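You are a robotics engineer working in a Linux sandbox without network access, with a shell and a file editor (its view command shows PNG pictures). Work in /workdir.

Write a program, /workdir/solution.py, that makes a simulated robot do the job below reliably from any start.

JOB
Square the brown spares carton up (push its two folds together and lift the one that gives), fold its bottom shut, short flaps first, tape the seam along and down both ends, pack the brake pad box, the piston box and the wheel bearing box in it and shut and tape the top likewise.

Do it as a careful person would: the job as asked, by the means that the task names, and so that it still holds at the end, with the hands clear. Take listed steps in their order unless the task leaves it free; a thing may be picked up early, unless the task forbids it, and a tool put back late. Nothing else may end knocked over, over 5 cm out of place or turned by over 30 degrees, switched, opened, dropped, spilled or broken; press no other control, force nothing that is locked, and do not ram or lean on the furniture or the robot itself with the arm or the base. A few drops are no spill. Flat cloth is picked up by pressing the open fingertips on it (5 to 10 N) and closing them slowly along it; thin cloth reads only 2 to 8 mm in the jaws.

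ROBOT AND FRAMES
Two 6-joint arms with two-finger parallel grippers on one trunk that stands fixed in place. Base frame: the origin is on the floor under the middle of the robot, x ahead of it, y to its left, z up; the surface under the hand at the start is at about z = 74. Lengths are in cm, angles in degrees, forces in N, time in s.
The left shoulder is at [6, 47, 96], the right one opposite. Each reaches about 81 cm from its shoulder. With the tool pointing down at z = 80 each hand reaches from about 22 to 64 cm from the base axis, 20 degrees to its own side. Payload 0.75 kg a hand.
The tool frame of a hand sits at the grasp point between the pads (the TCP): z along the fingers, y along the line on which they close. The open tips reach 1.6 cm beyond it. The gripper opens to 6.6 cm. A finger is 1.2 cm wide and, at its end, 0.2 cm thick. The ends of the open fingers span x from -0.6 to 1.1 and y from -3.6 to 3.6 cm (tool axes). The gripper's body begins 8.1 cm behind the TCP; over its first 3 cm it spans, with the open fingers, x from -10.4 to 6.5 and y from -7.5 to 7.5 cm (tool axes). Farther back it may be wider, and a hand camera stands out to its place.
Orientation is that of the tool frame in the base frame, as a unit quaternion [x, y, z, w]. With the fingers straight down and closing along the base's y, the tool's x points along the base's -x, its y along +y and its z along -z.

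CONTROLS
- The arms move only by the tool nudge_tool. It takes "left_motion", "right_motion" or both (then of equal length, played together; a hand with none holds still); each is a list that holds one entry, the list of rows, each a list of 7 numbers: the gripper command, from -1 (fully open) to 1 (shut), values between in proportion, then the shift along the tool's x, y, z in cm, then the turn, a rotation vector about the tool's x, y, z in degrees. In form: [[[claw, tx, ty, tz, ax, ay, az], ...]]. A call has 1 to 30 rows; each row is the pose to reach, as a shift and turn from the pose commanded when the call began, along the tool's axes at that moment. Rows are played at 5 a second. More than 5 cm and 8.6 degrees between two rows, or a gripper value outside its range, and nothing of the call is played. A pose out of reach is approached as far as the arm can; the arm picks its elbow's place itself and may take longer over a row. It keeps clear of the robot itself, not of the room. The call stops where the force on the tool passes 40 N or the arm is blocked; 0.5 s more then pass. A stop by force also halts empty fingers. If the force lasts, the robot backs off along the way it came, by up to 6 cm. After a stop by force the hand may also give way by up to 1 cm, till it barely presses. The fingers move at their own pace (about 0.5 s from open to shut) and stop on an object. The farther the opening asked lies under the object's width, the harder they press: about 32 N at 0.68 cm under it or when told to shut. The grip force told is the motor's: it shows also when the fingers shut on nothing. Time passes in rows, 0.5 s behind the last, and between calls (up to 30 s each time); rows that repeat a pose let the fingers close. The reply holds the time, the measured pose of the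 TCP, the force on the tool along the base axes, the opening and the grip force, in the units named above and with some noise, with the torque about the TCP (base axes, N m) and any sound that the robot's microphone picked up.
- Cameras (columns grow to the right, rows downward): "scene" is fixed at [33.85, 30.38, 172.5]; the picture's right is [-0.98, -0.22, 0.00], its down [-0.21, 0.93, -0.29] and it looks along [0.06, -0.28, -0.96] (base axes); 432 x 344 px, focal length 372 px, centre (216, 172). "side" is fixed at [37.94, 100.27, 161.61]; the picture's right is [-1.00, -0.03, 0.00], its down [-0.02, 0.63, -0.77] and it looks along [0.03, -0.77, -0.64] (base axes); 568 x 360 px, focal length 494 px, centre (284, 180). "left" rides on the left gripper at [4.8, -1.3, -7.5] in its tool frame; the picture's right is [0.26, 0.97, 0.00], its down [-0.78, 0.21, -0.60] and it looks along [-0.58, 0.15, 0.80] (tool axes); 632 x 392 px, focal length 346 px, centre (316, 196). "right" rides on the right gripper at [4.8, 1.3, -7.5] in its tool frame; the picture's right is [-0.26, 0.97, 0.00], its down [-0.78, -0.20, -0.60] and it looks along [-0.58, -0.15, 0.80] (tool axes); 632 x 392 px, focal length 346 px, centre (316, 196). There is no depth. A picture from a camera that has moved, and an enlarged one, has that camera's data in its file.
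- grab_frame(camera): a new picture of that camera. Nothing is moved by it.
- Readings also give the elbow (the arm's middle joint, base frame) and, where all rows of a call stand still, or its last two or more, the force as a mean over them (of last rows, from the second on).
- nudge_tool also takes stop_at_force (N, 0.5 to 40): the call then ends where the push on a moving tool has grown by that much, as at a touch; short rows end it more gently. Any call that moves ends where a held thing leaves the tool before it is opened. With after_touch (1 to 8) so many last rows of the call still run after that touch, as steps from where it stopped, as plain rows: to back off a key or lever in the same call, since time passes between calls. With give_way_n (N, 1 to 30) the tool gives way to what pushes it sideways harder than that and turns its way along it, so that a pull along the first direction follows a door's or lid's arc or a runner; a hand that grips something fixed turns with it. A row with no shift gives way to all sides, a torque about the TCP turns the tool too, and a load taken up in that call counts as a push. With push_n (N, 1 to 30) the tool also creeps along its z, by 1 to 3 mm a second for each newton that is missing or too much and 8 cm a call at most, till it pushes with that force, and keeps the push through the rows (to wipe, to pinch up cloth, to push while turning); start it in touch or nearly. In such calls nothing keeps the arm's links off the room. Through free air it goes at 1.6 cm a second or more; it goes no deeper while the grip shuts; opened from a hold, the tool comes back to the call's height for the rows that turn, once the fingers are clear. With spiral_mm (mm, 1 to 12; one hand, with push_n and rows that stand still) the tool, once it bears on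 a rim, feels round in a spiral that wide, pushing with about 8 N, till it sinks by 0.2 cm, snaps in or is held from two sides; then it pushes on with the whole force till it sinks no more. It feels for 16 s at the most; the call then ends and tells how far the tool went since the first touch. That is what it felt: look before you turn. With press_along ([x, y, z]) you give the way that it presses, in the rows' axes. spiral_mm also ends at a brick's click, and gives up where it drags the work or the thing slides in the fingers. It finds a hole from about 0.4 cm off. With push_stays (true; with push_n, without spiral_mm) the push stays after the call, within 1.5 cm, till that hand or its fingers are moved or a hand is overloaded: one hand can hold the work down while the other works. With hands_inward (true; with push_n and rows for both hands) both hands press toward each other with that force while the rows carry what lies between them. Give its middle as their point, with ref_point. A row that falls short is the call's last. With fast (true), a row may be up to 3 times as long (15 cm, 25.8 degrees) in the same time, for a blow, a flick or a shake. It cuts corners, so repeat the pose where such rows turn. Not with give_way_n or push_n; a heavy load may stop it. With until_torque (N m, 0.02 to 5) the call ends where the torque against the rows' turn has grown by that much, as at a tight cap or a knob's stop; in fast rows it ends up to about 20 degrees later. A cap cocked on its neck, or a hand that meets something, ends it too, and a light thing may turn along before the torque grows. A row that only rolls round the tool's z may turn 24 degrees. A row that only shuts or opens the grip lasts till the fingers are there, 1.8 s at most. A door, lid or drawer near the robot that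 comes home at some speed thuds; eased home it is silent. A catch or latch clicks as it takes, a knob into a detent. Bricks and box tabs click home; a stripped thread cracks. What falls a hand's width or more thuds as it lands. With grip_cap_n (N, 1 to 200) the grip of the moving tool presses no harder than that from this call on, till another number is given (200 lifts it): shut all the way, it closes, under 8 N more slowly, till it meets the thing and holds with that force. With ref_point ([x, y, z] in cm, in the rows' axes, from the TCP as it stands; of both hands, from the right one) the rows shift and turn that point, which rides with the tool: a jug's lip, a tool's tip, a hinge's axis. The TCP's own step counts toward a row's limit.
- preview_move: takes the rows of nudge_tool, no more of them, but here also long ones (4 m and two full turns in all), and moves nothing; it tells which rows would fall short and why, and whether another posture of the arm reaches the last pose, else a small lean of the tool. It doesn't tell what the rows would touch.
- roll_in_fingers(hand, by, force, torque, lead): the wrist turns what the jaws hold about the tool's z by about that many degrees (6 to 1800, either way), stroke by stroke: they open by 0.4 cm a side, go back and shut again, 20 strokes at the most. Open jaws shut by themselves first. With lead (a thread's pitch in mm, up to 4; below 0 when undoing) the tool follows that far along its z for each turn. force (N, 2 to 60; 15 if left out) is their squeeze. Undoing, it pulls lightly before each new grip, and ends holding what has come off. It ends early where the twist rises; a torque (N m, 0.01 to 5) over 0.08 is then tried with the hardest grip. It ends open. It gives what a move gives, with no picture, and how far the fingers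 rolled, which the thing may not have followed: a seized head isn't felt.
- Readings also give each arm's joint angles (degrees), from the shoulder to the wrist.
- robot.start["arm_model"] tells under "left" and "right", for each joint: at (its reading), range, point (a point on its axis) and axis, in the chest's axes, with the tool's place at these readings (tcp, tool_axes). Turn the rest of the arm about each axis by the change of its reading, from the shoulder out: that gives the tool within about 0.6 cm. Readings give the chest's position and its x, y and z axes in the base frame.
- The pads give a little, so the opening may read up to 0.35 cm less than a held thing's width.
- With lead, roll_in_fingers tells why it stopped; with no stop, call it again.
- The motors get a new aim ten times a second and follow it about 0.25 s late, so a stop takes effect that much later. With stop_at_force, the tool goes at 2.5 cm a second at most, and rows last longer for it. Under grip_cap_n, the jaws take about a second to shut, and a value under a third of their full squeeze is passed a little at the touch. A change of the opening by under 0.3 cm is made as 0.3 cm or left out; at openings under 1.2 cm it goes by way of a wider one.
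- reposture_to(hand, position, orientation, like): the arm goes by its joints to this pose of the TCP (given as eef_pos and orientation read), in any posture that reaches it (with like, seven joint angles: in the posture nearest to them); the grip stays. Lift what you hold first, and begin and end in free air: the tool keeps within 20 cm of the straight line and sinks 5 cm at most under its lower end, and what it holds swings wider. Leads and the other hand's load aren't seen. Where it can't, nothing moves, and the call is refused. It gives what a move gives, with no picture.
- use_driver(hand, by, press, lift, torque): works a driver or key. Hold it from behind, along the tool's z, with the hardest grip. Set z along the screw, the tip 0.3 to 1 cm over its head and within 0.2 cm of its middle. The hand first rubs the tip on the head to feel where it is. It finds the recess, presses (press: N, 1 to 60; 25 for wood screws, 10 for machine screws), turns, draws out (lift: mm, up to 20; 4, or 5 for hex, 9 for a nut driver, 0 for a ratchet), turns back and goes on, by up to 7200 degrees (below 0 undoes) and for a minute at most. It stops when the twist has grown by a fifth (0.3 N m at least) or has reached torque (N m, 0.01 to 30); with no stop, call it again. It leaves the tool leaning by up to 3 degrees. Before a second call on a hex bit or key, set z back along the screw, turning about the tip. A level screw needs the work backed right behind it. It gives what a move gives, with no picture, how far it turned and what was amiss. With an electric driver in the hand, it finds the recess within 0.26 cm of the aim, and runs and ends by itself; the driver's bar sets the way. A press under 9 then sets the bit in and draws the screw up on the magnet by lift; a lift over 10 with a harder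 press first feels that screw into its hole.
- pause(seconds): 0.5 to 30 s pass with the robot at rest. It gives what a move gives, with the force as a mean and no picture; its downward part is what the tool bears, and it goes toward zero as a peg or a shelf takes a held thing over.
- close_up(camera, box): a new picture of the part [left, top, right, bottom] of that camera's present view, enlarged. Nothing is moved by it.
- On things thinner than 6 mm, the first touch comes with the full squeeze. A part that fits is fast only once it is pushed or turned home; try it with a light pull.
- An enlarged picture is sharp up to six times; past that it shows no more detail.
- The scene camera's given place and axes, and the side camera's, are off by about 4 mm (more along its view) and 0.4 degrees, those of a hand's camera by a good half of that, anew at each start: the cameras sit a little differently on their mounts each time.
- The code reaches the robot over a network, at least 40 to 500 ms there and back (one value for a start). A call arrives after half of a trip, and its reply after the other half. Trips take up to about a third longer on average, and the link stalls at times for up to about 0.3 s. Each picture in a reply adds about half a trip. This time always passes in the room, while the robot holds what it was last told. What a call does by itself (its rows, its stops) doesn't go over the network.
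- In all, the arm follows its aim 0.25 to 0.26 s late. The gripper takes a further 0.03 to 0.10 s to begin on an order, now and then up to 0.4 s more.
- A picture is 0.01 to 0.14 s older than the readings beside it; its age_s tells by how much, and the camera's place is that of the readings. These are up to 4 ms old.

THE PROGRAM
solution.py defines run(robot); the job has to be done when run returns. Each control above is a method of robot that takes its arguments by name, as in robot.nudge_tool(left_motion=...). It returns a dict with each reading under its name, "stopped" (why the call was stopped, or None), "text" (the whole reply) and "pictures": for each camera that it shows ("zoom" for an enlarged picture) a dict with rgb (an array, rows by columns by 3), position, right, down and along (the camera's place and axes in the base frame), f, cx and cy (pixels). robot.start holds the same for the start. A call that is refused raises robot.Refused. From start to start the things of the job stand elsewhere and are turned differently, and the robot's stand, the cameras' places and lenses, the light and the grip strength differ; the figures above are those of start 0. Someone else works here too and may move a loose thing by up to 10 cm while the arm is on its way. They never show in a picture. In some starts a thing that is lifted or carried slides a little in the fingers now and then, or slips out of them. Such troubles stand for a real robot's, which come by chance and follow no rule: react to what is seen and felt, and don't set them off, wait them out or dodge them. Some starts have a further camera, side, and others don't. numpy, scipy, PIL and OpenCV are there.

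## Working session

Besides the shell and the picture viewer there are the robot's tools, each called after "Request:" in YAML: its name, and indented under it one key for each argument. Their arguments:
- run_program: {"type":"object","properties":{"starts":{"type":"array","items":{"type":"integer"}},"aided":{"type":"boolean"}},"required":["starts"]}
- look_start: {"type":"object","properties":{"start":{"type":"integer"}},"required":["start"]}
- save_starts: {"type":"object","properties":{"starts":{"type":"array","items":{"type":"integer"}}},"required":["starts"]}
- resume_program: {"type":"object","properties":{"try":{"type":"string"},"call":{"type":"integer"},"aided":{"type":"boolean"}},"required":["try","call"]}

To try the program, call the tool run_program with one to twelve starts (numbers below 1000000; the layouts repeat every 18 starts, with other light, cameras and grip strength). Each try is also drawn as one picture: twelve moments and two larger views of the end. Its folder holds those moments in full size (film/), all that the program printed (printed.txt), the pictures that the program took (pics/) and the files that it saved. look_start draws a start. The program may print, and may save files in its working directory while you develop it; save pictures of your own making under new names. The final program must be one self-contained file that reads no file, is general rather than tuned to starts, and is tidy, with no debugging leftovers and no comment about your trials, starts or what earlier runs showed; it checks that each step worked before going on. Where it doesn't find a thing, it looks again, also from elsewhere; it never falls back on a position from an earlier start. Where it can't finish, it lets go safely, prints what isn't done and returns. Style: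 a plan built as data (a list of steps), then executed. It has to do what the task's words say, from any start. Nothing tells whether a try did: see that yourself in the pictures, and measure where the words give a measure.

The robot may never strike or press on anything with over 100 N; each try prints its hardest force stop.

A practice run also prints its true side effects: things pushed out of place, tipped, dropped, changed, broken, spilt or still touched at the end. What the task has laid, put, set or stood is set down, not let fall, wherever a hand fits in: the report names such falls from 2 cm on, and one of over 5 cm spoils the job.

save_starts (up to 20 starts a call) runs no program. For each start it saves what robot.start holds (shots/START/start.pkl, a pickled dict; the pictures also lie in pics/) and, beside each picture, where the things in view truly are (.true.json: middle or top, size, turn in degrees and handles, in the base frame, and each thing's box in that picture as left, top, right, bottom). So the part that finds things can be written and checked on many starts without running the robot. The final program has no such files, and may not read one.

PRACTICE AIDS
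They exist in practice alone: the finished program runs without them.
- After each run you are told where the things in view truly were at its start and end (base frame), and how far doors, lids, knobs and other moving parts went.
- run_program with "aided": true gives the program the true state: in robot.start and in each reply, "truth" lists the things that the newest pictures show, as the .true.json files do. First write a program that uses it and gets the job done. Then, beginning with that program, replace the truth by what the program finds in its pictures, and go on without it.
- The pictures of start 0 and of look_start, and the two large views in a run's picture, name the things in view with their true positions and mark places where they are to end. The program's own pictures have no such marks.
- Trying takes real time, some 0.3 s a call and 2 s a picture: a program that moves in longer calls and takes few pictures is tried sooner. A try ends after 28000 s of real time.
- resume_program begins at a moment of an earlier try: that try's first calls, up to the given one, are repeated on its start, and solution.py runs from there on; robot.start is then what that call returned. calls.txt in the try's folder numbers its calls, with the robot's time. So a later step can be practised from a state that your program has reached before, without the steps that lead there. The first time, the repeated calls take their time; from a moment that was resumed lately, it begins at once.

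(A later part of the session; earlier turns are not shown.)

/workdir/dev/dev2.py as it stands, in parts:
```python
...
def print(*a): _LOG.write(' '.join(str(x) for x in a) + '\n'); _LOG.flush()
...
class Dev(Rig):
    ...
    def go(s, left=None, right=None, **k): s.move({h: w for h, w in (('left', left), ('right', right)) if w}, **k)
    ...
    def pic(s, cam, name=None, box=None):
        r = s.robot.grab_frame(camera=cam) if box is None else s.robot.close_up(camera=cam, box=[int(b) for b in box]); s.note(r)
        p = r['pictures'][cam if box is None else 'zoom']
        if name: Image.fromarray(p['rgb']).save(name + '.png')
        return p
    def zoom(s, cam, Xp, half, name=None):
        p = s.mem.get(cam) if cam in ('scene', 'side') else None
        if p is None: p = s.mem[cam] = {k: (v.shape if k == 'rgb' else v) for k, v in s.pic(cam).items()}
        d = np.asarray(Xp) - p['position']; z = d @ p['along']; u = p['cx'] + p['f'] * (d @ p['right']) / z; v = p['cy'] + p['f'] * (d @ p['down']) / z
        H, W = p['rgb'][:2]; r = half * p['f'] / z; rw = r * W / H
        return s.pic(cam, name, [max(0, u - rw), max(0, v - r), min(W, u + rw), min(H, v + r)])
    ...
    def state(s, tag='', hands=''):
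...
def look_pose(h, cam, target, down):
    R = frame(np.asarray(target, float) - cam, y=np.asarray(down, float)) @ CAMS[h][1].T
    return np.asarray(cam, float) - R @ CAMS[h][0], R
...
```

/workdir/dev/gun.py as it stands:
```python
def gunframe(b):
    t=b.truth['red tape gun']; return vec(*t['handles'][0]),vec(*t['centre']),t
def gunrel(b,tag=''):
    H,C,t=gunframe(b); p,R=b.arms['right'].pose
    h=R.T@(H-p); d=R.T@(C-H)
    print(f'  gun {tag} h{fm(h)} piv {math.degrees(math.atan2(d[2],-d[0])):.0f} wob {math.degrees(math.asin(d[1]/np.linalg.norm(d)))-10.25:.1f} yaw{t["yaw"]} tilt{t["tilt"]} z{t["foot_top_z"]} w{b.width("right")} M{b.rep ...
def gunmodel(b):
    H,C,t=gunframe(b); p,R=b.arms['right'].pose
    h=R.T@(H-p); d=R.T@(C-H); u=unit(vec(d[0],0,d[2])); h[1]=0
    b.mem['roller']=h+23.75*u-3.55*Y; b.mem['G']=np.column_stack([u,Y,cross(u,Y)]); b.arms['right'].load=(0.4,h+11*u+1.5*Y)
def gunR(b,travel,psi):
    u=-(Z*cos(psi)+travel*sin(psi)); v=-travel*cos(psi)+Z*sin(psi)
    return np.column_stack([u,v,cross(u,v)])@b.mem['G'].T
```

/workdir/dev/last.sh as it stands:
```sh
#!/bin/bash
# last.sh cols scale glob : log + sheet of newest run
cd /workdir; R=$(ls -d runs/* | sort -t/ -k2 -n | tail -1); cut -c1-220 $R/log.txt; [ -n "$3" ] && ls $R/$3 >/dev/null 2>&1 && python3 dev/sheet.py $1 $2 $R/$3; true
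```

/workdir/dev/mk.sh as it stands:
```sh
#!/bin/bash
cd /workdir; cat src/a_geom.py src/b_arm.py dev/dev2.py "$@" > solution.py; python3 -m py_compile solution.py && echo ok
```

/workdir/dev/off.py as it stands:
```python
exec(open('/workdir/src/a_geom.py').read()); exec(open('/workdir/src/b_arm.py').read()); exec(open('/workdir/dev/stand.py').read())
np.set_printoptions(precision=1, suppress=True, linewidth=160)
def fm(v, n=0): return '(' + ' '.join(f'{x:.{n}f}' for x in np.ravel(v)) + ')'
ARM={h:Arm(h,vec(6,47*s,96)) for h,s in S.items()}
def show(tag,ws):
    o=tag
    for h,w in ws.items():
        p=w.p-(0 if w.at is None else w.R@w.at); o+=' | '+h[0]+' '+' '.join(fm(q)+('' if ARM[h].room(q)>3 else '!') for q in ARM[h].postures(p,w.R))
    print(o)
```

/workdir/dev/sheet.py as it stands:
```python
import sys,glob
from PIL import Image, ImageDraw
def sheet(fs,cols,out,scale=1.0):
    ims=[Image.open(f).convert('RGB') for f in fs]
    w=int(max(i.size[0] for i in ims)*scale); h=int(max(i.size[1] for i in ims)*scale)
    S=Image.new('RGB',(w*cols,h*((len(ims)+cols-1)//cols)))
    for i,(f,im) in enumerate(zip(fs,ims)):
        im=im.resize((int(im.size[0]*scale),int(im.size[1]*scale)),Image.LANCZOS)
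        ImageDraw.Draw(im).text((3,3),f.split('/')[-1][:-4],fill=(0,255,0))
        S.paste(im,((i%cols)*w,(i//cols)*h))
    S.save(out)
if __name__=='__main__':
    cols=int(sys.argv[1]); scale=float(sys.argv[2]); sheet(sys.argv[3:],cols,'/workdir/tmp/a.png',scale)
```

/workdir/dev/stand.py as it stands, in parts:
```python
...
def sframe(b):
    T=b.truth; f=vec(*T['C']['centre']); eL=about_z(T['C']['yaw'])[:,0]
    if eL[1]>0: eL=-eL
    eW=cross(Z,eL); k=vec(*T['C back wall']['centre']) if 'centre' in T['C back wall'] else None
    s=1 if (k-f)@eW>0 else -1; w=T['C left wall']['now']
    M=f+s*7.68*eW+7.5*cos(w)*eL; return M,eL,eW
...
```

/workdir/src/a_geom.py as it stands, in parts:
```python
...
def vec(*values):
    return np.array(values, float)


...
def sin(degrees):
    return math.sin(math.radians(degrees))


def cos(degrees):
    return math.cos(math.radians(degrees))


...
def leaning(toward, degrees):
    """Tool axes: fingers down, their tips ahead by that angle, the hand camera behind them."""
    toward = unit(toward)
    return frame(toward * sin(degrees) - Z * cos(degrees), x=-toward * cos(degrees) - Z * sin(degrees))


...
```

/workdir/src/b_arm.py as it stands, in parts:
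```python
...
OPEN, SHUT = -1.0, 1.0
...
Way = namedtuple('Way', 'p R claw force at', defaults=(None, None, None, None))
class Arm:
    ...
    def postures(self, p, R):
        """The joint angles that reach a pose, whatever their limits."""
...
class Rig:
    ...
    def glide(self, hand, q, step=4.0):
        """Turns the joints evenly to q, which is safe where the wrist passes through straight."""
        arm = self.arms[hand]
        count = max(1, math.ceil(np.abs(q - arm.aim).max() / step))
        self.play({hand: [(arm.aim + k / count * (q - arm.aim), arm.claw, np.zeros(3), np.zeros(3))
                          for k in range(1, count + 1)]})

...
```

```bash
cd /workdir && tail -25 runs/058_start0/calls.txt | cut -c1-200; cat runs/058_start0/log.txt | cut -c1-250; ls runs/058_start0 runs/004_start14 runs/005_start14; cat runs/039_start0/log.txt | cut -c1-200
```

```text
90 159.9 s nudge_tool
91 165.2 s nudge_tool
92 167.7 s nudge_tool
93 168.1 s close_up
94 171.2 s nudge_tool
95 171.6 s close_up
96 174.3 s nudge_tool
97 174.7 s close_up
98 177.9 s nudge_tool
99 178.3 s close_up
100 181.1 s nudge_tool
101 184.4 s nudge_tool
102 184.8 s grab_frame
103 191.8 s nudge_tool
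104 193.5 s nudge_tool
105 195.2 s nudge_tool
106 197.3 s nudge_tool
107 197.7 s grab_frame
108 201.6 s nudge_tool
109 208.5 s nudge_tool
110 210.0 s nudge_tool
111 217.0 s nudge_tool
112 222.6 s nudge_tool
113 225.4 s nudge_tool
114 225.8 s close_up
resumed 157.8 157.8
[39.26 -3.45 86.6 ] [-0.07 -1.    0.  ] [ 1.   -0.07  0.  ]
glide {'left': '(68 22 71 157 -40 -150)', 'right': '(28 16 84 -137 -61 107)'}
[167.7] a0 C(31.5 -2.8 86.7) y-95 t90 W(89.9) b(84 84 30 30) t(0 0 1 -1) |l(33.7 -11.0 96.3) e(0.0 0.1 0.1) F(-4 6 1) |r(44.2 -12.1 96.1) e(0.1 -0.0 0.0) F(6 3 0)
[171.2] a1 C(31.5 -2.8 86.6) y-95 t90 W(89.9) b(90 90 35 90) t(0 0 1 -1) |l(34.1 -11.2 96.1) e(0.0 -0.1 0.1) F(-3 6 0) |r(41.5 -12.0 91.7) e(0.1 -0.1 -0.2) F(3 0 8)
[174.3] a2 C(31.5 -2.8 86.6) y-95 t90 W(89.9) b(90 90 90 90) t(0 0 1 -1) |l(36.4 -11.2 91.7) e(0.0 0.0 -0.2) F(0 1 10) |r(41.5 -12.0 91.6) e(0.1 -0.1 -0.3) F(1 -1 8)
[177.9] a3 C(31.4 -2.8 86.6) y-95 t90 W(89.9) b(90 90 90 90) t(0 0 1 -1) |l(38.9 -9.0 91.6) e(-0.0 0.0 -0.3) F(-1 1 14) |r(41.1 -11.7 102.8) e(-0.2 0.2 -0.1) F(0 1 -4)
glide {'right': '(-26 -33 142 -162 -44 144)'}
[ -25.71  -32.81  142.35 -161.95  -44.42  144.26]
[193.5]  C(31.4 -2.8 86.6) y-95 t90 W(89.9) b(90 90 90 90) t(0 0 1 -1) |r(35.0 -59.8 82.0) e(-0.0 0.1 -0.1) F(1 -1 2)
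  gun grip h(0.3 0.1 -0.1) piv 52 wob 0.9 yaw0.0 tilt0 z[74.0, 79.8] w2.18 M[0.1, -0.16, 0.07]
  gun up h(0.6 -0.1 1.3) piv 120 wob 0.8 yaw179.0 tilt121 z[82.8, 112.2] w2.18 M[-0.11, -0.37, 0.02]
[225.4]  C(31.4 -2.8 86.6) y-95 t90 W(89.9) b(90 90 90 90) t(0 0 1 -1) |l(39.0 -9.0 91.6) e(0.1 0.0 -0.3) F(0 1 16) |r(40.0 -59.9 106.8) e(0.0 -0.0 -0.3) F(-4 1 -6)
[-20.23  -0.79  88.63   0.    92.16 -20.23]
runs/004_start14:
calls.txt
film
film.png
g1.png
g2.png
g3.png
g4.png
g5.png
pics
printed.txt
solution.py

runs/005_start14:
calls.txt
film
film.png
g1.png
g2.png
g3.png
g4.png
g5.png
g6.png
pics
printed.txt
solution.py

runs/058_start0:
a0.png
a1.png
a2.png
a3.png
a4.png
calls.txt
film
film.png
log.txt
pics
printed.txt
solution.py
state.pkl
[9.9]  C(44.7 -6.8 74.2) y-95 t0 W(2.0) b(0 nan 0 0) t(0 0 0 0) |r(35.2 -45.2 82.1) e(-0.1 -0.0 0.0) F(2 0 4)
[ 10.53  10.21 166.14  11.1  -48.41  -0.89] [ 10.53   9.86 166.18  11.32 -47.84  -1.03]
[11.7]  C(44.7 -6.8 74.2) y-95 t0 W(2.0) b(0 nan 0 0) t(0 0 0 0) |r(35.2 -45.2 77.1) e(-0.1 -0.0 -0.0) F(0 -1 3)
  gun grip h(0.3 0.2 -0.1) piv 52 wob -0.8 yaw-1.0 tilt0 z[74.0, 79.8] w2.18 M[0.02, 0.33, 0.07]
  gun 8 h(0.2 0.1 0.0) piv 64 wob 0.0 yaw-1.0 tilt19 z[73.7, 89.5] w2.18 M[-0.19, -0.01, -0.12]
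[18.6]  C(44.7 -6.8 74.2) y-95 t0 W(2.0) b(0 nan 0 0) t(0 0 0 0) |r(36.4 -45.3 84.8) e(-0.2 -0.1 -0.3) F(0 2 -7)
  gun 16 h(0.3 0.1 0.2) piv 71 wob 0.1 yaw0.0 tilt43 z[73.5, 98.6] w2.18 M[0.01, 0.1, 0.07]
[24.2]  C(44.7 -6.8 74.2) y-95 t0 W(2.0) b(0 nan 0 0) t(0 0 0 0) |r(37.7 -45.2 92.7) e(-0.2 -0.0 -0.4) F(2 0 -7)
  gun 23 h(0.4 -0.0 0.5) piv 78 wob -0.4 yaw-1.0 tilt69 z[75.1, 105.9] w2.18 M[-0.13, 0.04, 0.02]
[28.3]  C(44.7 -6.8 74.2) y-95 t0 W(2.0) b(0 nan 0 0) t(0 0 0 0) |r(38.8 -45.2 99.7) e(-0.3 0.0 -0.4) F(-4 0 -6)
  gun 30 h(0.4 -0.0 0.6) piv 78 wob 0.1 yaw0.0 tilt79 z[81.4, 112.7] w2.18 M[-0.1, -0.01, -0.04]
[31.9]  C(44.7 -6.8 74.2) y-95 t0 W(2.0) b(0 nan 0 0) t(0 0 0 0) |r(40.2 -45.3 106.8) e(-0.1 -0.1 -0.3) F(-4 0 -6)
  gun roll-30 h(0.4 -0.1 0.6) piv 78 wob 0.3 yaw-68.0 tilt80 z[80.9, 114.2] w2.18 M[0.26, 0.0, 0.06]
  gun roll30 h(0.4 0.0 0.5) piv 78 wob -0.1 yaw66.0 tilt80 z[82.5, 115.9] w2.18 M[-0.38, 0.02, -0.02]
  gun roll60 h(0.4 0.0 0.6) piv 78 wob -0.2 yaw76.0 tilt85 z[89.7, 116.6] w2.18 M[-0.61, 0.09, -0.1]
  gun roll0 h(0.4 -0.2 0.5) piv 78 wob -0.5 yaw-5.0 tilt79 z[81.3, 112.7] w2.18 M[-0.05, -0.05, 0.01]
  gun lean-15 h(0.4 -0.1 0.8) piv 78 wob -0.6 yaw-170.0 tilt93 z[81.3, 112.4] w2.18 M[-0.12, -0.11, -0.04]
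  gun lean15 h(0.3 -0.0 0.5) piv 78 wob -0.8 yaw-3.0 tilt64 z[82.4, 112.8] w2.18 M[-0.06, 0.31, -0.03]
  gun lean30 h(0.2 -0.1 0.5) piv 92 wob 0.4 yaw-1.0 tilt64 z[82.5, 112.7] w2.18 M[-0.06, 0.4, 0.0]
  gun lean0 h(0.3 -0.1 0.8) piv 92 wob 0.2 yaw-178.0 tilt93 z[81.3, 112.2] w2.18 M[-0.1, -0.09, -0.02]
```

```bash
cd /workdir && python3 dev/sheet.py 3 0.8 runs/005_start14/g*.png && python3 -c "
from PIL import Image; print(Image.open('tmp/a.png').size)"
```

```text
(1515, 626)
```

View /workdir/tmp/a.png

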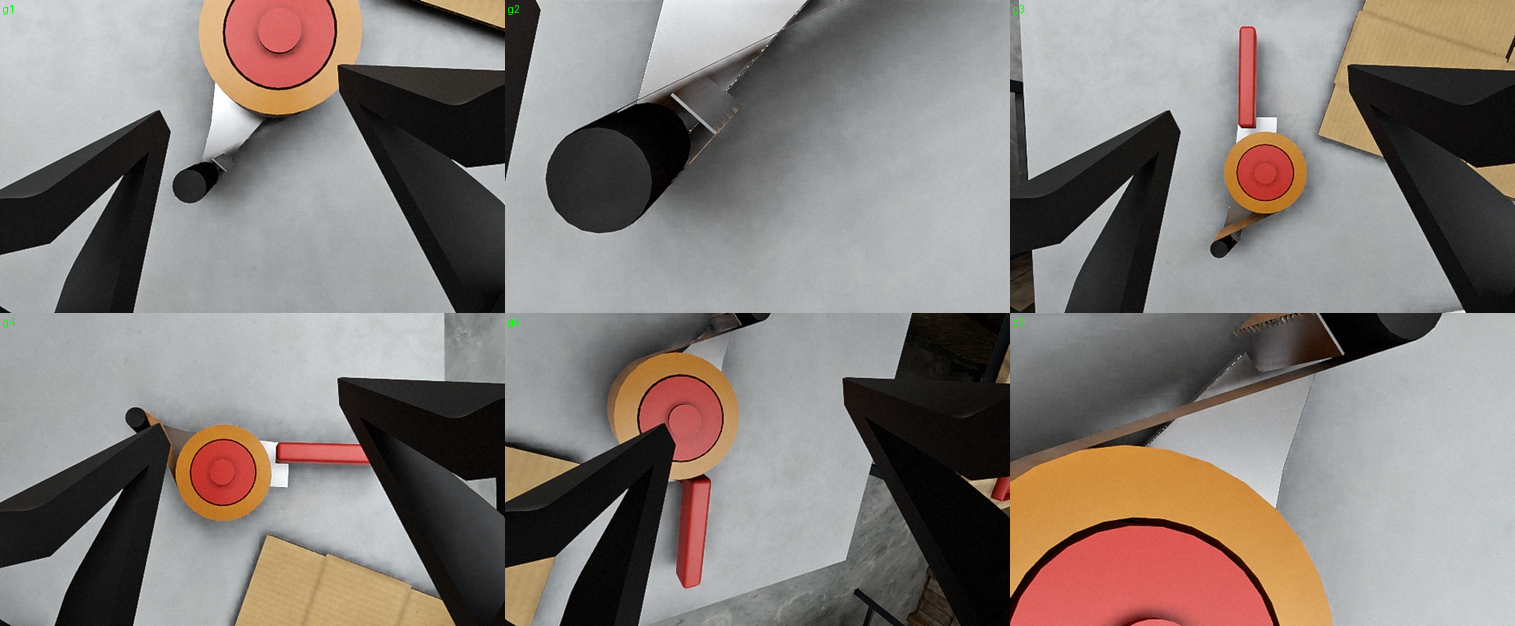

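```bash
cd /workdir && cat > dev/e35.py <<'EOF'
FROM='058_start0'
def main(b):
    b.zoom('scene',(40,-6,88),25); M,eL,eW=sframe(b); print(M,eL,eW); a=b.arms['right']; print(a.aim)
    q=[q for q in a.postures(vec(32,-55,99),leaning(X,30)) if abs(q[3])<90][0]; a.claw=OPEN
    b.glide('right',q,5); b.pic('right')
    H,C,t=gunframe(b); g=H+vec(0.3,0,0.2); R=leaning(X,52); b.ignore.add('red tape gun')
    ik=lambda p,R: [q for q in a.postures(p,R) if abs(q[3])<100][0]
    b.glide('right',ik(g+5*Z,R)); b.state('','r'); print(a.aim)
    b.go(right=[Way(g,R,-0.5)],speed=1.5); b.go(right=[Way(g,R,SHUT)],hold=4); b.pic('right'); gunrel(b,'grip')
    for k,(dz,l) in enumerate([(8,45),(16,30),(23,10),(30,0)]):
        b.glide('right',ik(g+dz*Z+dz/6*X,leaning(X,l)),3)
    b.zoom('side',g+vec(8,0,15),20); gunrel(b,'up'); gunmodel(b); RO=b.mem['roller']; print(RO)
    def look(tag,P): b.zoom('side',P,9,tag); b.state(tag,'lr'); gunrel(b)
    top=5.25; P=lambda L,z: M+L*eL+(top+z)*Z
    R=gunR(b,eL,45); b.go(right=[Way(g+vec(5,0,25),gunR(b,eL,20),at=RO),Way(vec(46,-25,108),gunR(b,eL,60),at=RO),Way(vec(46,5,108),gunR(b,eL,70),at=RO),Way(P(-15,8),gunR(b,eL,55),at=RO),Way(P(-14,0),gunR(b,eL,40),at=RO),Way(P(-13.5,-3.5),gunR(b,eL,30),at=RO)])
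    look('a0',P(-11,0)); R=gunR(b,eL,30)
    b.go(right=[Way(P(-11.85,-3.5),R,force=3*eL,at=RO)],speed=0.4,hold=3); look('a1',P(-11,0))
    b.go(right=[Way(P(-11.85,-0.5),gunR(b,eL,36),force=3*eL,at=RO)],speed=0.4); look('a2',P(-11,0))
    b.go(right=[Way(P(-10.85-cos(t),sin(t)),gunR(b,eL,40),force=3*(eL*cos(t)-Z*sin(t)),at=RO) for t in (0,45,90)]+[Way(P(-9,1),gunR(b,eL,40),force=-5*Z,at=RO)],speed=0.4); look('a3',P(-11,0))
EOF
dev/mk.sh dev/gun.py dev/stand.py dev/e35.py
```

```text
ok
```

Request:
resume_program:
  try: "058_start0"
  call: 100
  aided: true

```text
start 0: the program ran to its end; ended at 220 s after 14 calls; force stops 0; side effects: spares carton back bottom is still touched; spares carton front bottom is still touched; spares gun is still touched; picture: runs/059_start0/film.png
truly, at the start (base frame, cm): brown spares carton middle [44.7, -6.8, 74.2], turned -95.0 degrees; brake pad box middle [35.7, 30.8, 75.5], turned -66.0 degrees; brown spares carton inside top [40.2, -6.5, 81.8], turned -95.0 degrees; piston box middle [56.8, 17.9, 76.6], turned -100.0 degrees; wheel bearing box middle [49.8, 30.1, 75.4], turned -20.0 degrees; brown spares carton left bottom flap middle [36.5, -3.1, 74.8], turned to 0.0 degrees (shut 90.0, open 0.0); brown spares carton front bottom flap middle [35.8, -6.1, 74.2], turned to 0.0 degrees (shut 90.0, open 0.0); brown spares carton left wall middle [44.9, -3.8, 74.8], turned to 2.0 degrees (shut 90.0, open 0.0); brown spares carton back bottom flap middle [34.5, -21.0, 75.1], turned to 0.0 degrees (shut 90.0, open 0.0); brown spares carton back wall middle [43.3, -21.8, 75.1], turned to 178.0 degrees (shut 90.0, open 0.0); brown spares carton left top flap middle [53.4, -4.6, 74.8], turned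 to 0.0 degrees (shut 90.0, open 0.0); brown spares carton front top flap middle [53.5, -7.6, 74.2], turned to 0.0 degrees (shut 90.0, open 0.0); brown spares carton back top flap middle [52.2, -22.6, 75.1], turned to 0.0 degrees (shut 90.0, open 0.0); leaflet middle [71.5, -12.5, 87.3], turned -109.0 degrees
truly, at the end (base frame, cm): brown spares carton middle [31.4, -2.8, 86.6], turned -95.0 degrees; brake pad box middle [35.7, 30.8, 75.5], turned -66.0 degrees; piston box middle [56.8, 17.9, 76.6], turned -100.0 degrees; wheel bearing box middle [49.8, 30.1, 75.4], turned -20.0 degrees; brown spares carton right bottom flap middle [38.6, -10.2, 91.3], turned to 90.0 degrees (shut 90.0, open 0.0); brown spares carton front bottom flap middle [35.2, -3.1, 91.7], turned to 90.3 degrees (shut 90.0, open 0.0); brown spares carton back bottom flap middle [43.0, -3.7, 91.7], turned to 90.3 degrees (shut 90.0, open 0.0); brown spares carton right wall middle [38.3, -14.1, 86.6], turned to 89.9 degrees (shut 90.0, open 0.0); brown spares carton back wall middle [46.8, -4.0, 86.6], turned to 90.1 degrees (shut 90.0, open 0.0); brown spares carton left bottom flap middle [39.6, 3.4, 91.3], turned to 90.0 degrees (shut 90.0, open 0.0); red tape gun middle [41.2, -58.3, 96.9], turned -1.0 degrees; brown spares carton left wall middle [40.0, 7.2, 86.6], turned to 89.9 degrees (shut 90.0, open 0.0); brown spares carton front top flap middle [31.5, -2.8, 77.8], turned to 1.1 degrees (shut 90.0, open 0.0); brown spares carton back top flap middle [46.8, -4.0, 77.8], turned to -1.0 degrees (shut 90.0, open 0.0); brown spares carton left top flap middle [40.0, 7.2, 78.2], turned to 0.0 degrees (shut 90.0, open 0.0); leaflet middle [71.5, -12.5, 87.3], turned -109.0 degrees
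truly, parts that move: brown spares carton left bottom flap turns from 90 (shut) to 0 (open) degrees: 0 at the start, 0 to 90 on the way, 90 at the end; brown spares carton front bottom flap turns from 90 (shut) to 0 (open) degrees: 0 at the start, 0 to 90.3 on the way, 90.3 at the end; brown spares carton left wall turns from 90 (shut) to 0 (open) degrees: 2 at the start, 2 to 89.9 on the way, 89.9 at the end; brown spares carton back bottom flap turns from 90 (shut) to 0 (open) degrees: 0 at the start, 0 to 90.3 on the way, 90.3 at the end; brown spares carton back wall turns from 90 (shut) to 0 (open) degrees: 178 at the start, 90.1 to 178 on the way, 90.1 at the end; brown spares carton left top flap turns from 90 (shut) to 0 (open) degrees: 0 at the start, 0 to 0 on the way, 0 at the end; brown spares carton front top flap turns from 90 (shut) to 0 (open) degrees: 0 at the start, 0 to 1.4 on the way, 1.1 at the end; brown spares carton back top flap turns from 90 (shut) to 0 (open) degrees: 0 at the start, -1.3 to 0 on the way, -1 at the end
```

```bash
cd /workdir && dev/last.sh 2 1 'a*.png'
```

```text
resumed 181.1 181.1
[39.05 -3.48 86.6 ] [-0.09 -1.    0.  ] [ 1.   -0.09  0.  ]
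[   5.24  -11.45  119.24 -148.44  -72.06   85.33]
[196.8]  C(31.4 -2.8 86.6) y-95 t90 W(89.9) b(90 90 90 90) t(0 0 1 -1) |r(35.0 -59.9 82.1) e(-0.0 -0.0 0.0) F(2 -1 1)
[-44.29  12.28 157.41 -51.05 -45.03  10.18]
  gun grip h(0.3 0.2 -0.0) piv 52 wob 0.4 yaw0.0 tilt0 z[74.0, 79.8] w2.18 M[0.08, 0.12, 0.09]
  gun up h(0.6 -0.1 0.8) piv 78 wob 0.2 yaw-1.0 tilt78 z[81.2, 112.5] w2.18 M[-0.12, -0.02, -0.02]
[-4.45 -3.55 24.02]
TROUBLE the right arm cannot reach [ 42. -62.  93.] , line 482, 
```

```bash
cd /workdir && tail -3 runs/059_start0/calls.txt && cat > dev/e36.py <<'EOF'
FROM='059_start0'
def main(b):
    b.zoom('scene',(40,-6,88),25); M,eL,eW=sframe(b); a=b.arms['right']; b.ignore.add('red tape gun')
    b.zoom('side',(42,-58,95),20); gunmodel(b); RO=b.mem['roller']
    def look(tag,P): b.zoom('side',P,9,tag); b.state(tag,'lr'); gunrel(b)
    top=5.25; P=lambda L,z: M+L*eL+(top+z)*Z
    G=lambda p,f,**k: Way(p,gunR(b,eL,f),at=RO,**k)
    b.go(right=[G(vec(44,-45,86),20),G(vec(50,-25,94),45),G(vec(51,-5,97),55),G(vec(51,12,97),60),G(P(-15,5),55),G(P(-14,0),42),G(P(-13.5,-3.5),30)])
    look('a0',P(-11,0))
    b.go(right=[G(P(-11.85,-3.5),30,force=3*eL)],speed=0.4,hold=3); look('a1',P(-11,0))
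    b.go(right=[G(P(-11.85,-0.5),36,force=3*eL)],speed=0.4); look('a2',P(-11,0))
    b.go(right=[G(P(-10.85-cos(t),sin(t)),40,force=3*(eL*cos(t)-Z*sin(t))) for t in (0,45,90)]+[G(P(-9,1),40,force=-5*Z)],speed=0.4); look('a3',P(-11,0))
EOF
dev/mk.sh dev/gun.py dev/stand.py dev/e36.py
```

```text
112 216.5 s nudge_tool
113 219.2 s nudge_tool
114 219.6 s close_up
ok
```

Request:
resume_program:
  try: "059_start0"
  call: 113
  aided: true

```text
start 0: the program ran to its end; ended at 221 s after 2 calls; force stops 0; side effects: spares carton back bottom is still touched; spares carton front bottom is still touched; spares gun is still touched; picture: runs/060_start0/film.png
truly, at the start (base frame, cm): brown spares carton middle [44.7, -6.8, 74.2], turned -95.0 degrees; brake pad box middle [35.7, 30.8, 75.5], turned -66.0 degrees; brown spares carton inside top [40.2, -6.5, 81.8], turned -95.0 degrees; piston box middle [56.8, 17.9, 76.6], turned -100.0 degrees; wheel bearing box middle [49.8, 30.1, 75.4], turned -20.0 degrees; brown spares carton left bottom flap middle [36.5, -3.1, 74.8], turned to 0.0 degrees (shut 90.0, open 0.0); brown spares carton front bottom flap middle [35.8, -6.1, 74.2], turned to 0.0 degrees (shut 90.0, open 0.0); brown spares carton left wall middle [44.9, -3.8, 74.8], turned to 2.0 degrees (shut 90.0, open 0.0); brown spares carton back bottom flap middle [34.5, -21.0, 75.1], turned to 0.0 degrees (shut 90.0, open 0.0); brown spares carton back wall middle [43.3, -21.8, 75.1], turned to 178.0 degrees (shut 90.0, open 0.0); brown spares carton left top flap middle [53.4, -4.6, 74.8], turned to 0.0 degrees (shut 90.0, open 0.0); brown spares carton front top flap middle [53.5, -7.6, 74.2], turned to 0.0 degrees (shut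 90.0, open 0.0); brown spares carton back top flap middle [52.2, -22.6, 75.1], turned to 0.0 degrees (shut 90.0, open 0.0); leaflet middle [71.5, -12.5, 87.3], turned -109.0 degrees
truly, at the end (base frame, cm): brown spares carton middle [31.4, -2.8, 86.6], turned -95.0 degrees; brake pad box middle [35.7, 30.8, 75.5], turned -66.0 degrees; brown spares carton inside top [39.1, -3.4, 91.1], turned -95.0 degrees; piston box middle [56.8, 17.9, 76.6], turned -100.0 degrees; wheel bearing box middle [49.8, 30.1, 75.4], turned -20.0 degrees; brown spares carton right bottom flap middle [38.6, -10.2, 91.3], turned to 90.0 degrees (shut 90.0, open 0.0); brown spares carton front bottom flap middle [35.2, -3.1, 91.7], turned to 90.3 degrees (shut 90.0, open 0.0); brown spares carton back bottom flap middle [43.0, -3.7, 91.7], turned to 90.3 degrees (shut 90.0, open 0.0); brown spares carton back wall middle [46.8, -4.0, 86.6], turned to 90.1 degrees (shut 90.0, open 0.0); brown spares carton left bottom flap middle [39.6, 3.4, 91.3], turned to 90.0 degrees (shut 90.0, open 0.0); red tape gun middle [41.2, -58.3, 96.9], turned -1.0 degrees; brown spares carton left wall middle [40.0, 7.2, 86.6], turned to 89.9 degrees (shut 90.0, open 0.0); brown spares carton front top flap middle [31.5, -2.8, 77.8], turned to 1.1 degrees (shut 90.0, open 0.0); brown spares carton back top flap middle [46.8, -4.0, 77.8], turned to -1.0 degrees (shut 90.0, open 0.0); brown spares carton left top flap middle [40.0, 7.2, 78.2], turned to 0.0 degrees (shut 90.0, open 0.0); leaflet middle [71.5, -12.5, 87.3], turned -109.0 degrees
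truly, parts that move: brown spares carton left bottom flap turns from 90 (shut) to 0 (open) degrees: 0 at the start, 0 to 90 on the way, 90 at the end; brown spares carton front bottom flap turns from 90 (shut) to 0 (open) degrees: 0 at the start, 0 to 90.3 on the way, 90.3 at the end; brown spares carton left wall turns from 90 (shut) to 0 (open) degrees: 2 at the start, 2 to 89.9 on the way, 89.9 at the end; brown spares carton back bottom flap turns from 90 (shut) to 0 (open) degrees: 0 at the start, 0 to 90.3 on the way, 90.3 at the end; brown spares carton back wall turns from 90 (shut) to 0 (open) degrees: 178 at the start, 90.1 to 178 on the way, 90.1 at the end; brown spares carton left top flap turns from 90 (shut) to 0 (open) degrees: 0 at the start, 0 to 0 on the way, 0 at the end; brown spares carton front top flap turns from 90 (shut) to 0 (open) degrees: 0 at the start, 0 to 1.1 on the way, 1.1 at the end; brown spares carton back top flap turns from 90 (shut) to 0 (open) degrees: 0 at the start, -1 to 0 on the way, -1 at the end
```

```bash
cd /workdir && dev/last.sh 2 1 'a*.png'
```

```text
resumed 219.2 219.2
TROUBLE the right arm cannot reach [40. 10. 88.] , line 475, 
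```

```bash
cd /workdir && cat > tmp/t1.py <<'EOF'
exec(open('dev/off.py').read())
import pickle
st=pickle.load(open('runs/059_start0/state.pkl','rb')); arms,tr,mem=pickle.loads(st[max(st)])
a=ARM['right']; a.__dict__.update(arms['right'])
class B: pass
b=B(); b.mem=mem; b.truth=tr
exec(open('dev/gun.py').read())
M,eL,eW=sframe(b); RO=mem['roller']; P=lambda L,z: M+L*eL+(5.25+z)*Z
for L,z,f in ((-13.5,-3.5,30),(-13,-3.5,32),(-12.5,-3.5,33),(-12.5,-3.5,35),(-11.85,-3.5,32),(-11.85,0,38),(-11.85,0,42),(-10.85,1,42),(-10.85,1,45),(-13,0,45)):
    R=gunR(b,eL,f); p=P(L,z)-R@RO; w=p-20*R[:,2]-a.shoulder-a.shift; print(L,z,f,round(np.linalg.norm(w),1),[fm(q) for q in a.postures(p,R)][:1])
EOF
python3 tmp/t1.py
```

```text
Traceback (most recent call last):
  File "/workdir/tmp/t1.py", line 8, in <module>
    M,eL,eW=sframe(b); RO=mem['roller']; P=lambda L,z: M+L*eL+(5.25+z)*Z
                          ~~~^^^^^^^^^^
KeyError: 'roller'
```

```bash
cd /workdir && python3 - <<'EOF'
s=open('tmp/t1.py').read().replace("M,eL,eW=sframe(b); RO","b.arms=ARM; a.read=a.aim-a.offset; gunmodel(b); print(mem['roller']); M,eL,eW=sframe(b); RO")
open('tmp/t1.py','w').write(s)
EOF
python3 tmp/t1.py
```

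```text
[-4.1 -3.5 24.4]
-13.5 -3.5 30 62.3 []
-13 -3.5 32 60.7 []
-12.5 -3.5 33 59.7 ['(44 37 31 30 93 52)']
-12.5 -3.5 35 58.4 ['(43 32 42 32 88 48)']
-11.85 -3.5 32 59.9 ['(44 38 28 30 95 53)']
-11.85 0 38 58.1 ['(41 28 44 35 88 47)']
-11.85 0 42 55.6 ['(38 21 58 39 80 39)']
-10.85 1 42 55.6 ['(38 20 58 39 82 39)']
-10.85 1 45 53.8 ['(36 17 66 42 78 34)']
-13 0 45 54.4 ['(38 20 63 42 76 35)']
```

```bash
cd /workdir && cat > dev/e36.py <<'EOF'
FROM='059_start0'
def main(b):
    b.zoom('scene',(40,-6,88),25); M,eL,eW=sframe(b); a=b.arms['right']; b.ignore.add('red tape gun')
    b.zoom('side',(42,-58,95),20); gunmodel(b); RO=b.mem['roller']
    def look(tag,P): b.zoom('side',P,9,tag); b.state(tag,'lr'); gunrel(b)
    top=5.25; P=lambda L,z: M+L*eL+(top+z)*Z
    G=lambda p,f,**k: Way(p,gunR(b,eL,f),at=RO,**k)
    b.go(right=[G(vec(44,-45,86),20),G(vec(50,-25,94),45),G(vec(51,-5,97),55),G(vec(51,12,97),60),G(P(-15,5),55),G(P(-13.5,0),42),G(P(-12.8,-3.2),34)])
    look('a0',P(-11,0))
    b.go(right=[G(P(-11.85,-3.2),34,force=3*eL)],speed=0.4,hold=3); look('a1',P(-11,0))
    b.go(right=[G(P(-11.85,-0.5),38,force=3*eL)],speed=0.4); look('a2',P(-11,0))
    b.go(right=[G(P(-10.85-cos(t),sin(t)),40,force=3*(eL*cos(t)-Z*sin(t))) for t in (0,45,90)]+[G(P(-9,1),40,force=-5*Z)],speed=0.4); look('a3',P(-11,0))
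EOF
dev/mk.sh dev/gun.py dev/stand.py dev/e36.py
```

```text
ok
```

Request:
resume_program:
  try: "059_start0"
  call: 113
  aided: true

```text
start 0: the program ran to its end; ended at 244 s after 11 calls; force stops 0; side effects: spares carton back bottom is still touched; spares carton front bottom is still touched; spares gun is still touched; picture: runs/061_start0/film.png
truly, at the start (base frame, cm): brown spares carton middle [44.7, -6.8, 74.2], turned -95.0 degrees; brake pad box middle [35.7, 30.8, 75.5], turned -66.0 degrees; brown spares carton inside top [40.2, -6.5, 81.8], turned -95.0 degrees; piston box middle [56.8, 17.9, 76.6], turned -100.0 degrees; wheel bearing box middle [49.8, 30.1, 75.4], turned -20.0 degrees; brown spares carton left bottom flap middle [36.5, -3.1, 74.8], turned to 0.0 degrees (shut 90.0, open 0.0); brown spares carton front bottom flap middle [35.8, -6.1, 74.2], turned to 0.0 degrees (shut 90.0, open 0.0); brown spares carton left wall middle [44.9, -3.8, 74.8], turned to 2.0 degrees (shut 90.0, open 0.0); brown spares carton back bottom flap middle [34.5, -21.0, 75.1], turned to 0.0 degrees (shut 90.0, open 0.0); brown spares carton back wall middle [43.3, -21.8, 75.1], turned to 178.0 degrees (shut 90.0, open 0.0); brown spares carton left top flap middle [53.4, -4.6, 74.8], turned to 0.0 degrees (shut 90.0, open 0.0); brown spares carton front top flap middle [53.5, -7.6, 74.2], turned to 0.0 degrees (shut 90.0, open 0.0); brown spares carton back top flap middle [52.2, -22.6, 75.1], turned to 0.0 degrees (shut 90.0, open 0.0); leaflet middle [71.5, -12.5, 87.3], turned -109.0 degrees
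truly, at the end (base frame, cm): brown spares carton middle [31.4, -2.8, 86.6], turned -95.0 degrees; brake pad box middle [35.7, 30.8, 75.5], turned -66.0 degrees; brown spares carton inside top [39.1, -3.4, 91.1], turned -95.0 degrees; piston box middle [56.8, 17.9, 76.6], turned -100.0 degrees; wheel bearing box middle [49.8, 30.1, 75.4], turned -20.0 degrees; brown spares carton right bottom flap middle [38.6, -10.3, 91.3], turned to 90.0 degrees (shut 90.0, open 0.0); brown spares carton front bottom flap middle [35.3, -3.1, 91.7], turned to 90.3 degrees (shut 90.0, open 0.0); brown spares carton back bottom flap middle [43.0, -3.7, 91.7], turned to 90.3 degrees (shut 90.0, open 0.0); brown spares carton right wall middle [38.3, -14.1, 86.6], turned to 89.9 degrees (shut 90.0, open 0.0); brown spares carton back wall middle [46.8, -4.0, 86.6], turned to 90.1 degrees (shut 90.0, open 0.0); brown spares carton left bottom flap middle [39.7, 3.4, 91.3], turned to 90.0 degrees (shut 90.0, open 0.0); red tape gun middle [39.0, 1.3, 107.1], turned 86.0 degrees; brown spares carton right top flap middle [38.3, -14.1, 78.2], turned to -0.0 degrees (shut 90.0, open 0.0); brown spares carton left wall middle [40.0, 7.2, 86.6], turned to 89.9 degrees (shut 90.0, open 0.0); brown spares carton front top flap middle [31.5, -2.8, 77.8], turned to 1.0 degrees (shut 90.0, open 0.0); brown spares carton back top flap middle [46.8, -4.0, 77.8], turned to -0.9 degrees (shut 90.0, open 0.0)
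truly, parts that move: brown spares carton left bottom flap turns from 90 (shut) to 0 (open) degrees: 0 at the start, 0 to 90 on the way, 90 at the end; brown spares carton front bottom flap turns from 90 (shut) to 0 (open) degrees: 0 at the start, 0 to 90.3 on the way, 90.3 at the end; brown spares carton left wall turns from 90 (shut) to 0 (open) degrees: 2 at the start, 2 to 89.9 on the way, 89.9 at the end; brown spares carton back bottom flap turns from 90 (shut) to 0 (open) degrees: 0 at the start, 0 to 90.3 on the way, 90.3 at the end; brown spares carton back wall turns from 90 (shut) to 0 (open) degrees: 178 at the start, 90.1 to 178 on the way, 90.1 at the end; brown spares carton left top flap turns from 90 (shut) to 0 (open) degrees: 0 at the start, 0 to 0 on the way, 0 at the end; brown spares carton front top flap turns from 90 (shut) to 0 (open) degrees: 0 at the start, 0 to 1.1 on the way, 1 at the end; brown spares carton back top flap turns from 90 (shut) to 0 (open) degrees: 0 at the start, -1 to 0 on the way, -0.9 at the end
```

```bash
cd /workdir && dev/last.sh 2 1 'a*.png'
```

```text
resumed 219.2 219.2
[232.2] a0 C(31.4 -2.8 86.6) y-95 t90 W(89.9) b(90 90 90 90) t(0 0 1 -1) |l(39.0 -9.0 91.6) e(0.1 0.0 -0.3) F(0 0 15) |r(40.1 9.4 89.0) e(-0.1 0.1 0.4) F(-8 -7 -9)
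  gun  h(-0.0 0.1 0.7) piv 77 wob -0.7 yaw84.0 tilt90 z[87.6, 120.2] w2.18 M[-0.23, -0.01, -0.05]
[235.0] a1 C(31.4 -2.8 86.6) y-95 t90 W(89.9) b(90 90 90 90) t(0 0 1 -1) |l(39.0 -9.0 91.6) e(0.1 0.0 -0.3) F(0 0 15) |r(40.1 8.6 89.2) e(-0.0 0.2 0.5) F(10 13 1)
  gun  h(0.0 0.1 0.7) piv 77 wob 1.3 yaw84.0 tilt90 z[88.0, 120.3] w2.18 M[0.35, 0.02, -0.06]
[239.0] a2 C(31.4 -2.8 86.6) y-95 t90 W(89.9) b(90 90 90 90) t(0 0 1 -1) |l(39.0 -9.0 91.6) e(0.1 0.0 -0.3) F(1 0 15) |r(40.7 7.9 91.7) e(0.6 -0.5 0.4) F(8 9 1)
  gun  h(0.1 0.1 0.7) piv 77 wob 0.9 yaw83.0 tilt90 z[90.5, 122.4] w2.18 M[-0.24, 0.02, 0.08]
[243.2] a3 C(31.4 -2.8 86.6) y-95 t90 W(89.9) b(90 90 90 90) t(0 0 1 -1) |l(38.1 -9.5 91.7) e(-0.8 -0.5 -0.2) F(0 -5 14) |r(38.7 6.4 92.5) e(-1.2 1.0 -0.3) F(7 10 3)
  gun  h(0.1 0.1 0.8) piv 77 wob 0.9 yaw86.0 tilt90 z[91.4, 122.8] w2.18 M[0.24, 0.01, 0.09]
```

View /workdir/tmp/a.png

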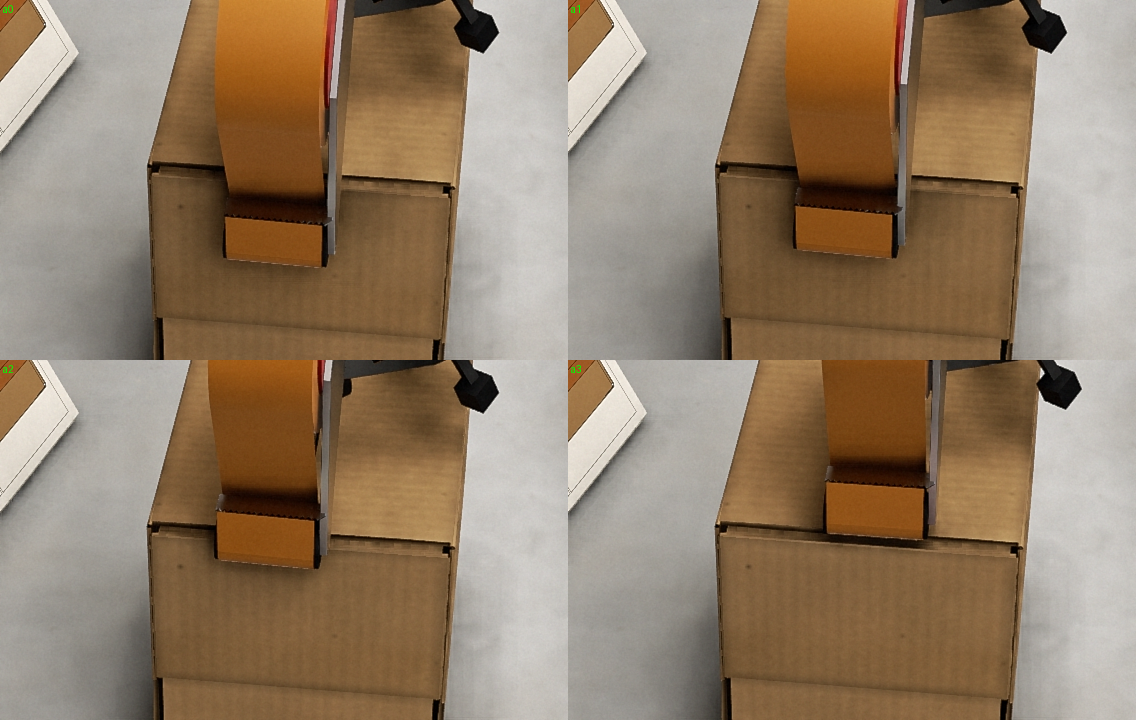

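```bash
cd /workdir && python3 -c "
from PIL import Image; im=Image.open('cal/canon.png'); print(im.size)"; python3 - <<'EOF'
import json,glob
d=json.load(open(sorted(glob.glob('/workdir/shots/0/pics/*side*.true.json'))[0]))
for t in (d if isinstance(d,list) else d.get('things',d)):
    if 'gun' in t['name'] or 'tape' in t['name'] or t['name']=='brown spares carton': print(t)
EOF
cat runs/061_start0/printed.txt | head -20
```

```text
(1120, 880)
{'name': 'brown spares carton', 'centre': [44.7, -6.8, 74.2], 'size': [21.0, 10.1, 0.4], 'yaw': -95.0, 'tilt': 0, 'foot_top_z': [74.0, 74.3], 'box': [251, 199, 290, 204]}
```

View /workdir/cal/canon.png

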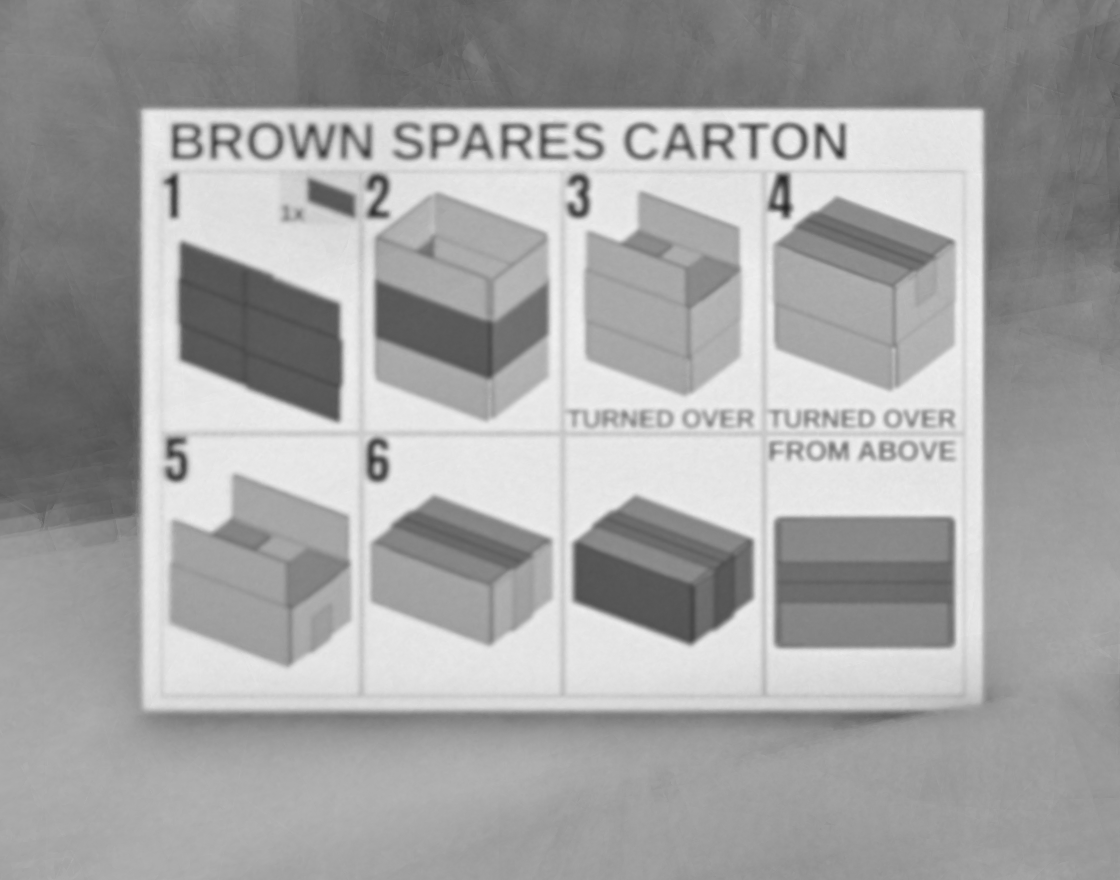

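```bash
cd /workdir && tail -3 runs/061_start0/calls.txt && cat > dev/e37.py <<'EOF'
FROM='061_start0'
def main(b):
    b.zoom('scene',(40,-6,88),25); M,eL,eW=sframe(b); a=b.arms['right']; b.ignore.add('red tape gun'); RO=b.mem['roller']
    def look(tag,P): b.zoom('side',P,9,tag); b.state(tag,'lr'); gunrel(b)
    top=5.25; P=lambda L,z: M+L*eL+(top+z)*Z
    G=lambda p,f,**k: Way(p,gunR(b,eL,f),at=RO,**k)
    l=b.arms['left']; p,R=l.pose
    b.go(left=[Way(p+1*Z+1*Y*0-2*eW,R),Way(p+2*Z-14*eW+2*Y,R),Way(vec(26,18,98),R)]); look('a0',P(-9,0))
    p,R=look_pose('left',vec(24,16,101),P(-4,1),-Z)
    try: b.glide('left',b.ik('left',p,R)); b.pic('left','a1')
    except Trouble as e: print(e)
    b.go(right=[G(P(-9,1),40,force=-10*Z)],speed=0.4,hold=3)
    b.go(right=[G(P(-3,1),35,force=-10*Z)],speed=0.5); look('a2',P(-6,0)); b.pic('left','a3')
    b.go(right=[G(P(4,1),30,force=-10*Z)],speed=0.5); look('a4',P(-3,0)); b.pic('left','a5')
EOF
dev/mk.sh dev/gun.py dev/stand.py dev/e37.py
```

```text
122 239.4 s close_up
123 243.2 s nudge_tool
124 243.6 s close_up
ok
```

Request:
resume_program:
  try: "061_start0"
  call: 123
  aided: true

```text
start 0: the program ran to its end; ended at 280 s after 14 calls; force stops 0; side effects: spares gun is still touched; picture: runs/062_start0/film.png
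truly, at the start (base frame, cm): brown spares carton middle [44.7, -6.8, 74.2], turned -95.0 degrees; brake pad box middle [35.7, 30.8, 75.5], turned -66.0 degrees; brown spares carton inside top [40.2, -6.5, 81.8], turned -95.0 degrees; piston box middle [56.8, 17.9, 76.6], turned -100.0 degrees; wheel bearing box middle [49.8, 30.1, 75.4], turned -20.0 degrees; brown spares carton left bottom flap middle [36.5, -3.1, 74.8], turned to 0.0 degrees (shut 90.0, open 0.0); brown spares carton front bottom flap middle [35.8, -6.1, 74.2], turned to 0.0 degrees (shut 90.0, open 0.0); brown spares carton left wall middle [44.9, -3.8, 74.8], turned to 2.0 degrees (shut 90.0, open 0.0); brown spares carton back bottom flap middle [34.5, -21.0, 75.1], turned to 0.0 degrees (shut 90.0, open 0.0); brown spares carton back wall middle [43.3, -21.8, 75.1], turned to 178.0 degrees (shut 90.0, open 0.0); brown spares carton left top flap middle [53.4, -4.6, 74.8], turned to 0.0 degrees (shut 90.0, open 0.0); brown spares carton front top flap middle [53.5, -7.6, 74.2], turned to 0.0 degrees (shut 90.0, open 0.0); brown spares carton back top flap middle [52.2, -22.6, 75.1], turned to 0.0 degrees (shut 90.0, open 0.0); leaflet middle [71.5, -12.5, 87.3], turned -109.0 degrees
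truly, at the end (base frame, cm): brown spares carton middle [27.6, 2.2, 86.6], turned -160.0 degrees; brake pad box middle [35.7, 30.8, 75.5], turned -66.0 degrees; brown spares carton inside top [30.2, -5.0, 91.1], turned -160.0 degrees; piston box middle [56.8, 17.9, 76.6], turned -100.0 degrees; wheel bearing box middle [49.8, 30.1, 75.4], turned -20.0 degrees; brown spares carton front bottom flap middle [28.4, -0.2, 94.6], turned to 40.8 degrees (shut 90.0, open 0.0); red tape gun middle [33.7, -8.8, 106.5], turned 133.0 degrees; brown spares carton left bottom flap middle [36.9, -2.7, 91.4], turned to 89.2 degrees (shut 90.0, open 0.0); brown spares carton left wall middle [40.4, -1.3, 86.6], turned to 91.1 degrees (shut 90.0, open 0.0); brown spares carton right bottom flap middle [23.9, -7.3, 91.4], turned to 88.8 degrees (shut 90.0, open 0.0); brown spares carton back bottom flap middle [31.9, -8.6, 92.4], turned to 79.0 degrees (shut 90.0, open 0.0); brown spares carton front top flap middle [27.6, 2.2, 77.8], turned to -0.6 degrees (shut 90.0, open 0.0); brown spares carton back wall middle [33.2, -12.1, 86.6], turned to 88.9 degrees (shut 90.0, open 0.0); brown spares carton left top flap middle [40.4, -1.3, 78.2], turned to -0.0 degrees (shut 90.0, open 0.0); brown spares carton back top flap middle [33.2, -12.0, 77.8], turned to 2.0 degrees (shut 90.0, open 0.0)
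truly, parts that move: brown spares carton left bottom flap turns from 90 (shut) to 0 (open) degrees: 0 at the start, 0 to 90 on the way, 89.2 at the end; brown spares carton front bottom flap turns from 90 (shut) to 0 (open) degrees: 0 at the start, 0 to 90.3 on the way, 40.8 at the end; brown spares carton left wall turns from 90 (shut) to 0 (open) degrees: 2 at the start, 2 to 92.4 on the way, 91.1 at the end; brown spares carton back bottom flap turns from 90 (shut) to 0 (open) degrees: 0 at the start, 0 to 90.3 on the way, 79 at the end; brown spares carton back wall turns from 90 (shut) to 0 (open) degrees: 178 at the start, 87.6 to 178 on the way, 88.9 at the end; brown spares carton left top flap turns from 90 (shut) to 0 (open) degrees: 0 at the start, 0 to 0 on the way, -0 at the end; brown spares carton front top flap turns from 90 (shut) to 0 (open) degrees: 0 at the start, -4.5 to 1.4 on the way, -0.6 at the end; brown spares carton back top flap turns from 90 (shut) to 0 (open) degrees: 0 at the start, -1 to 2 on the way, 2 at the end
```

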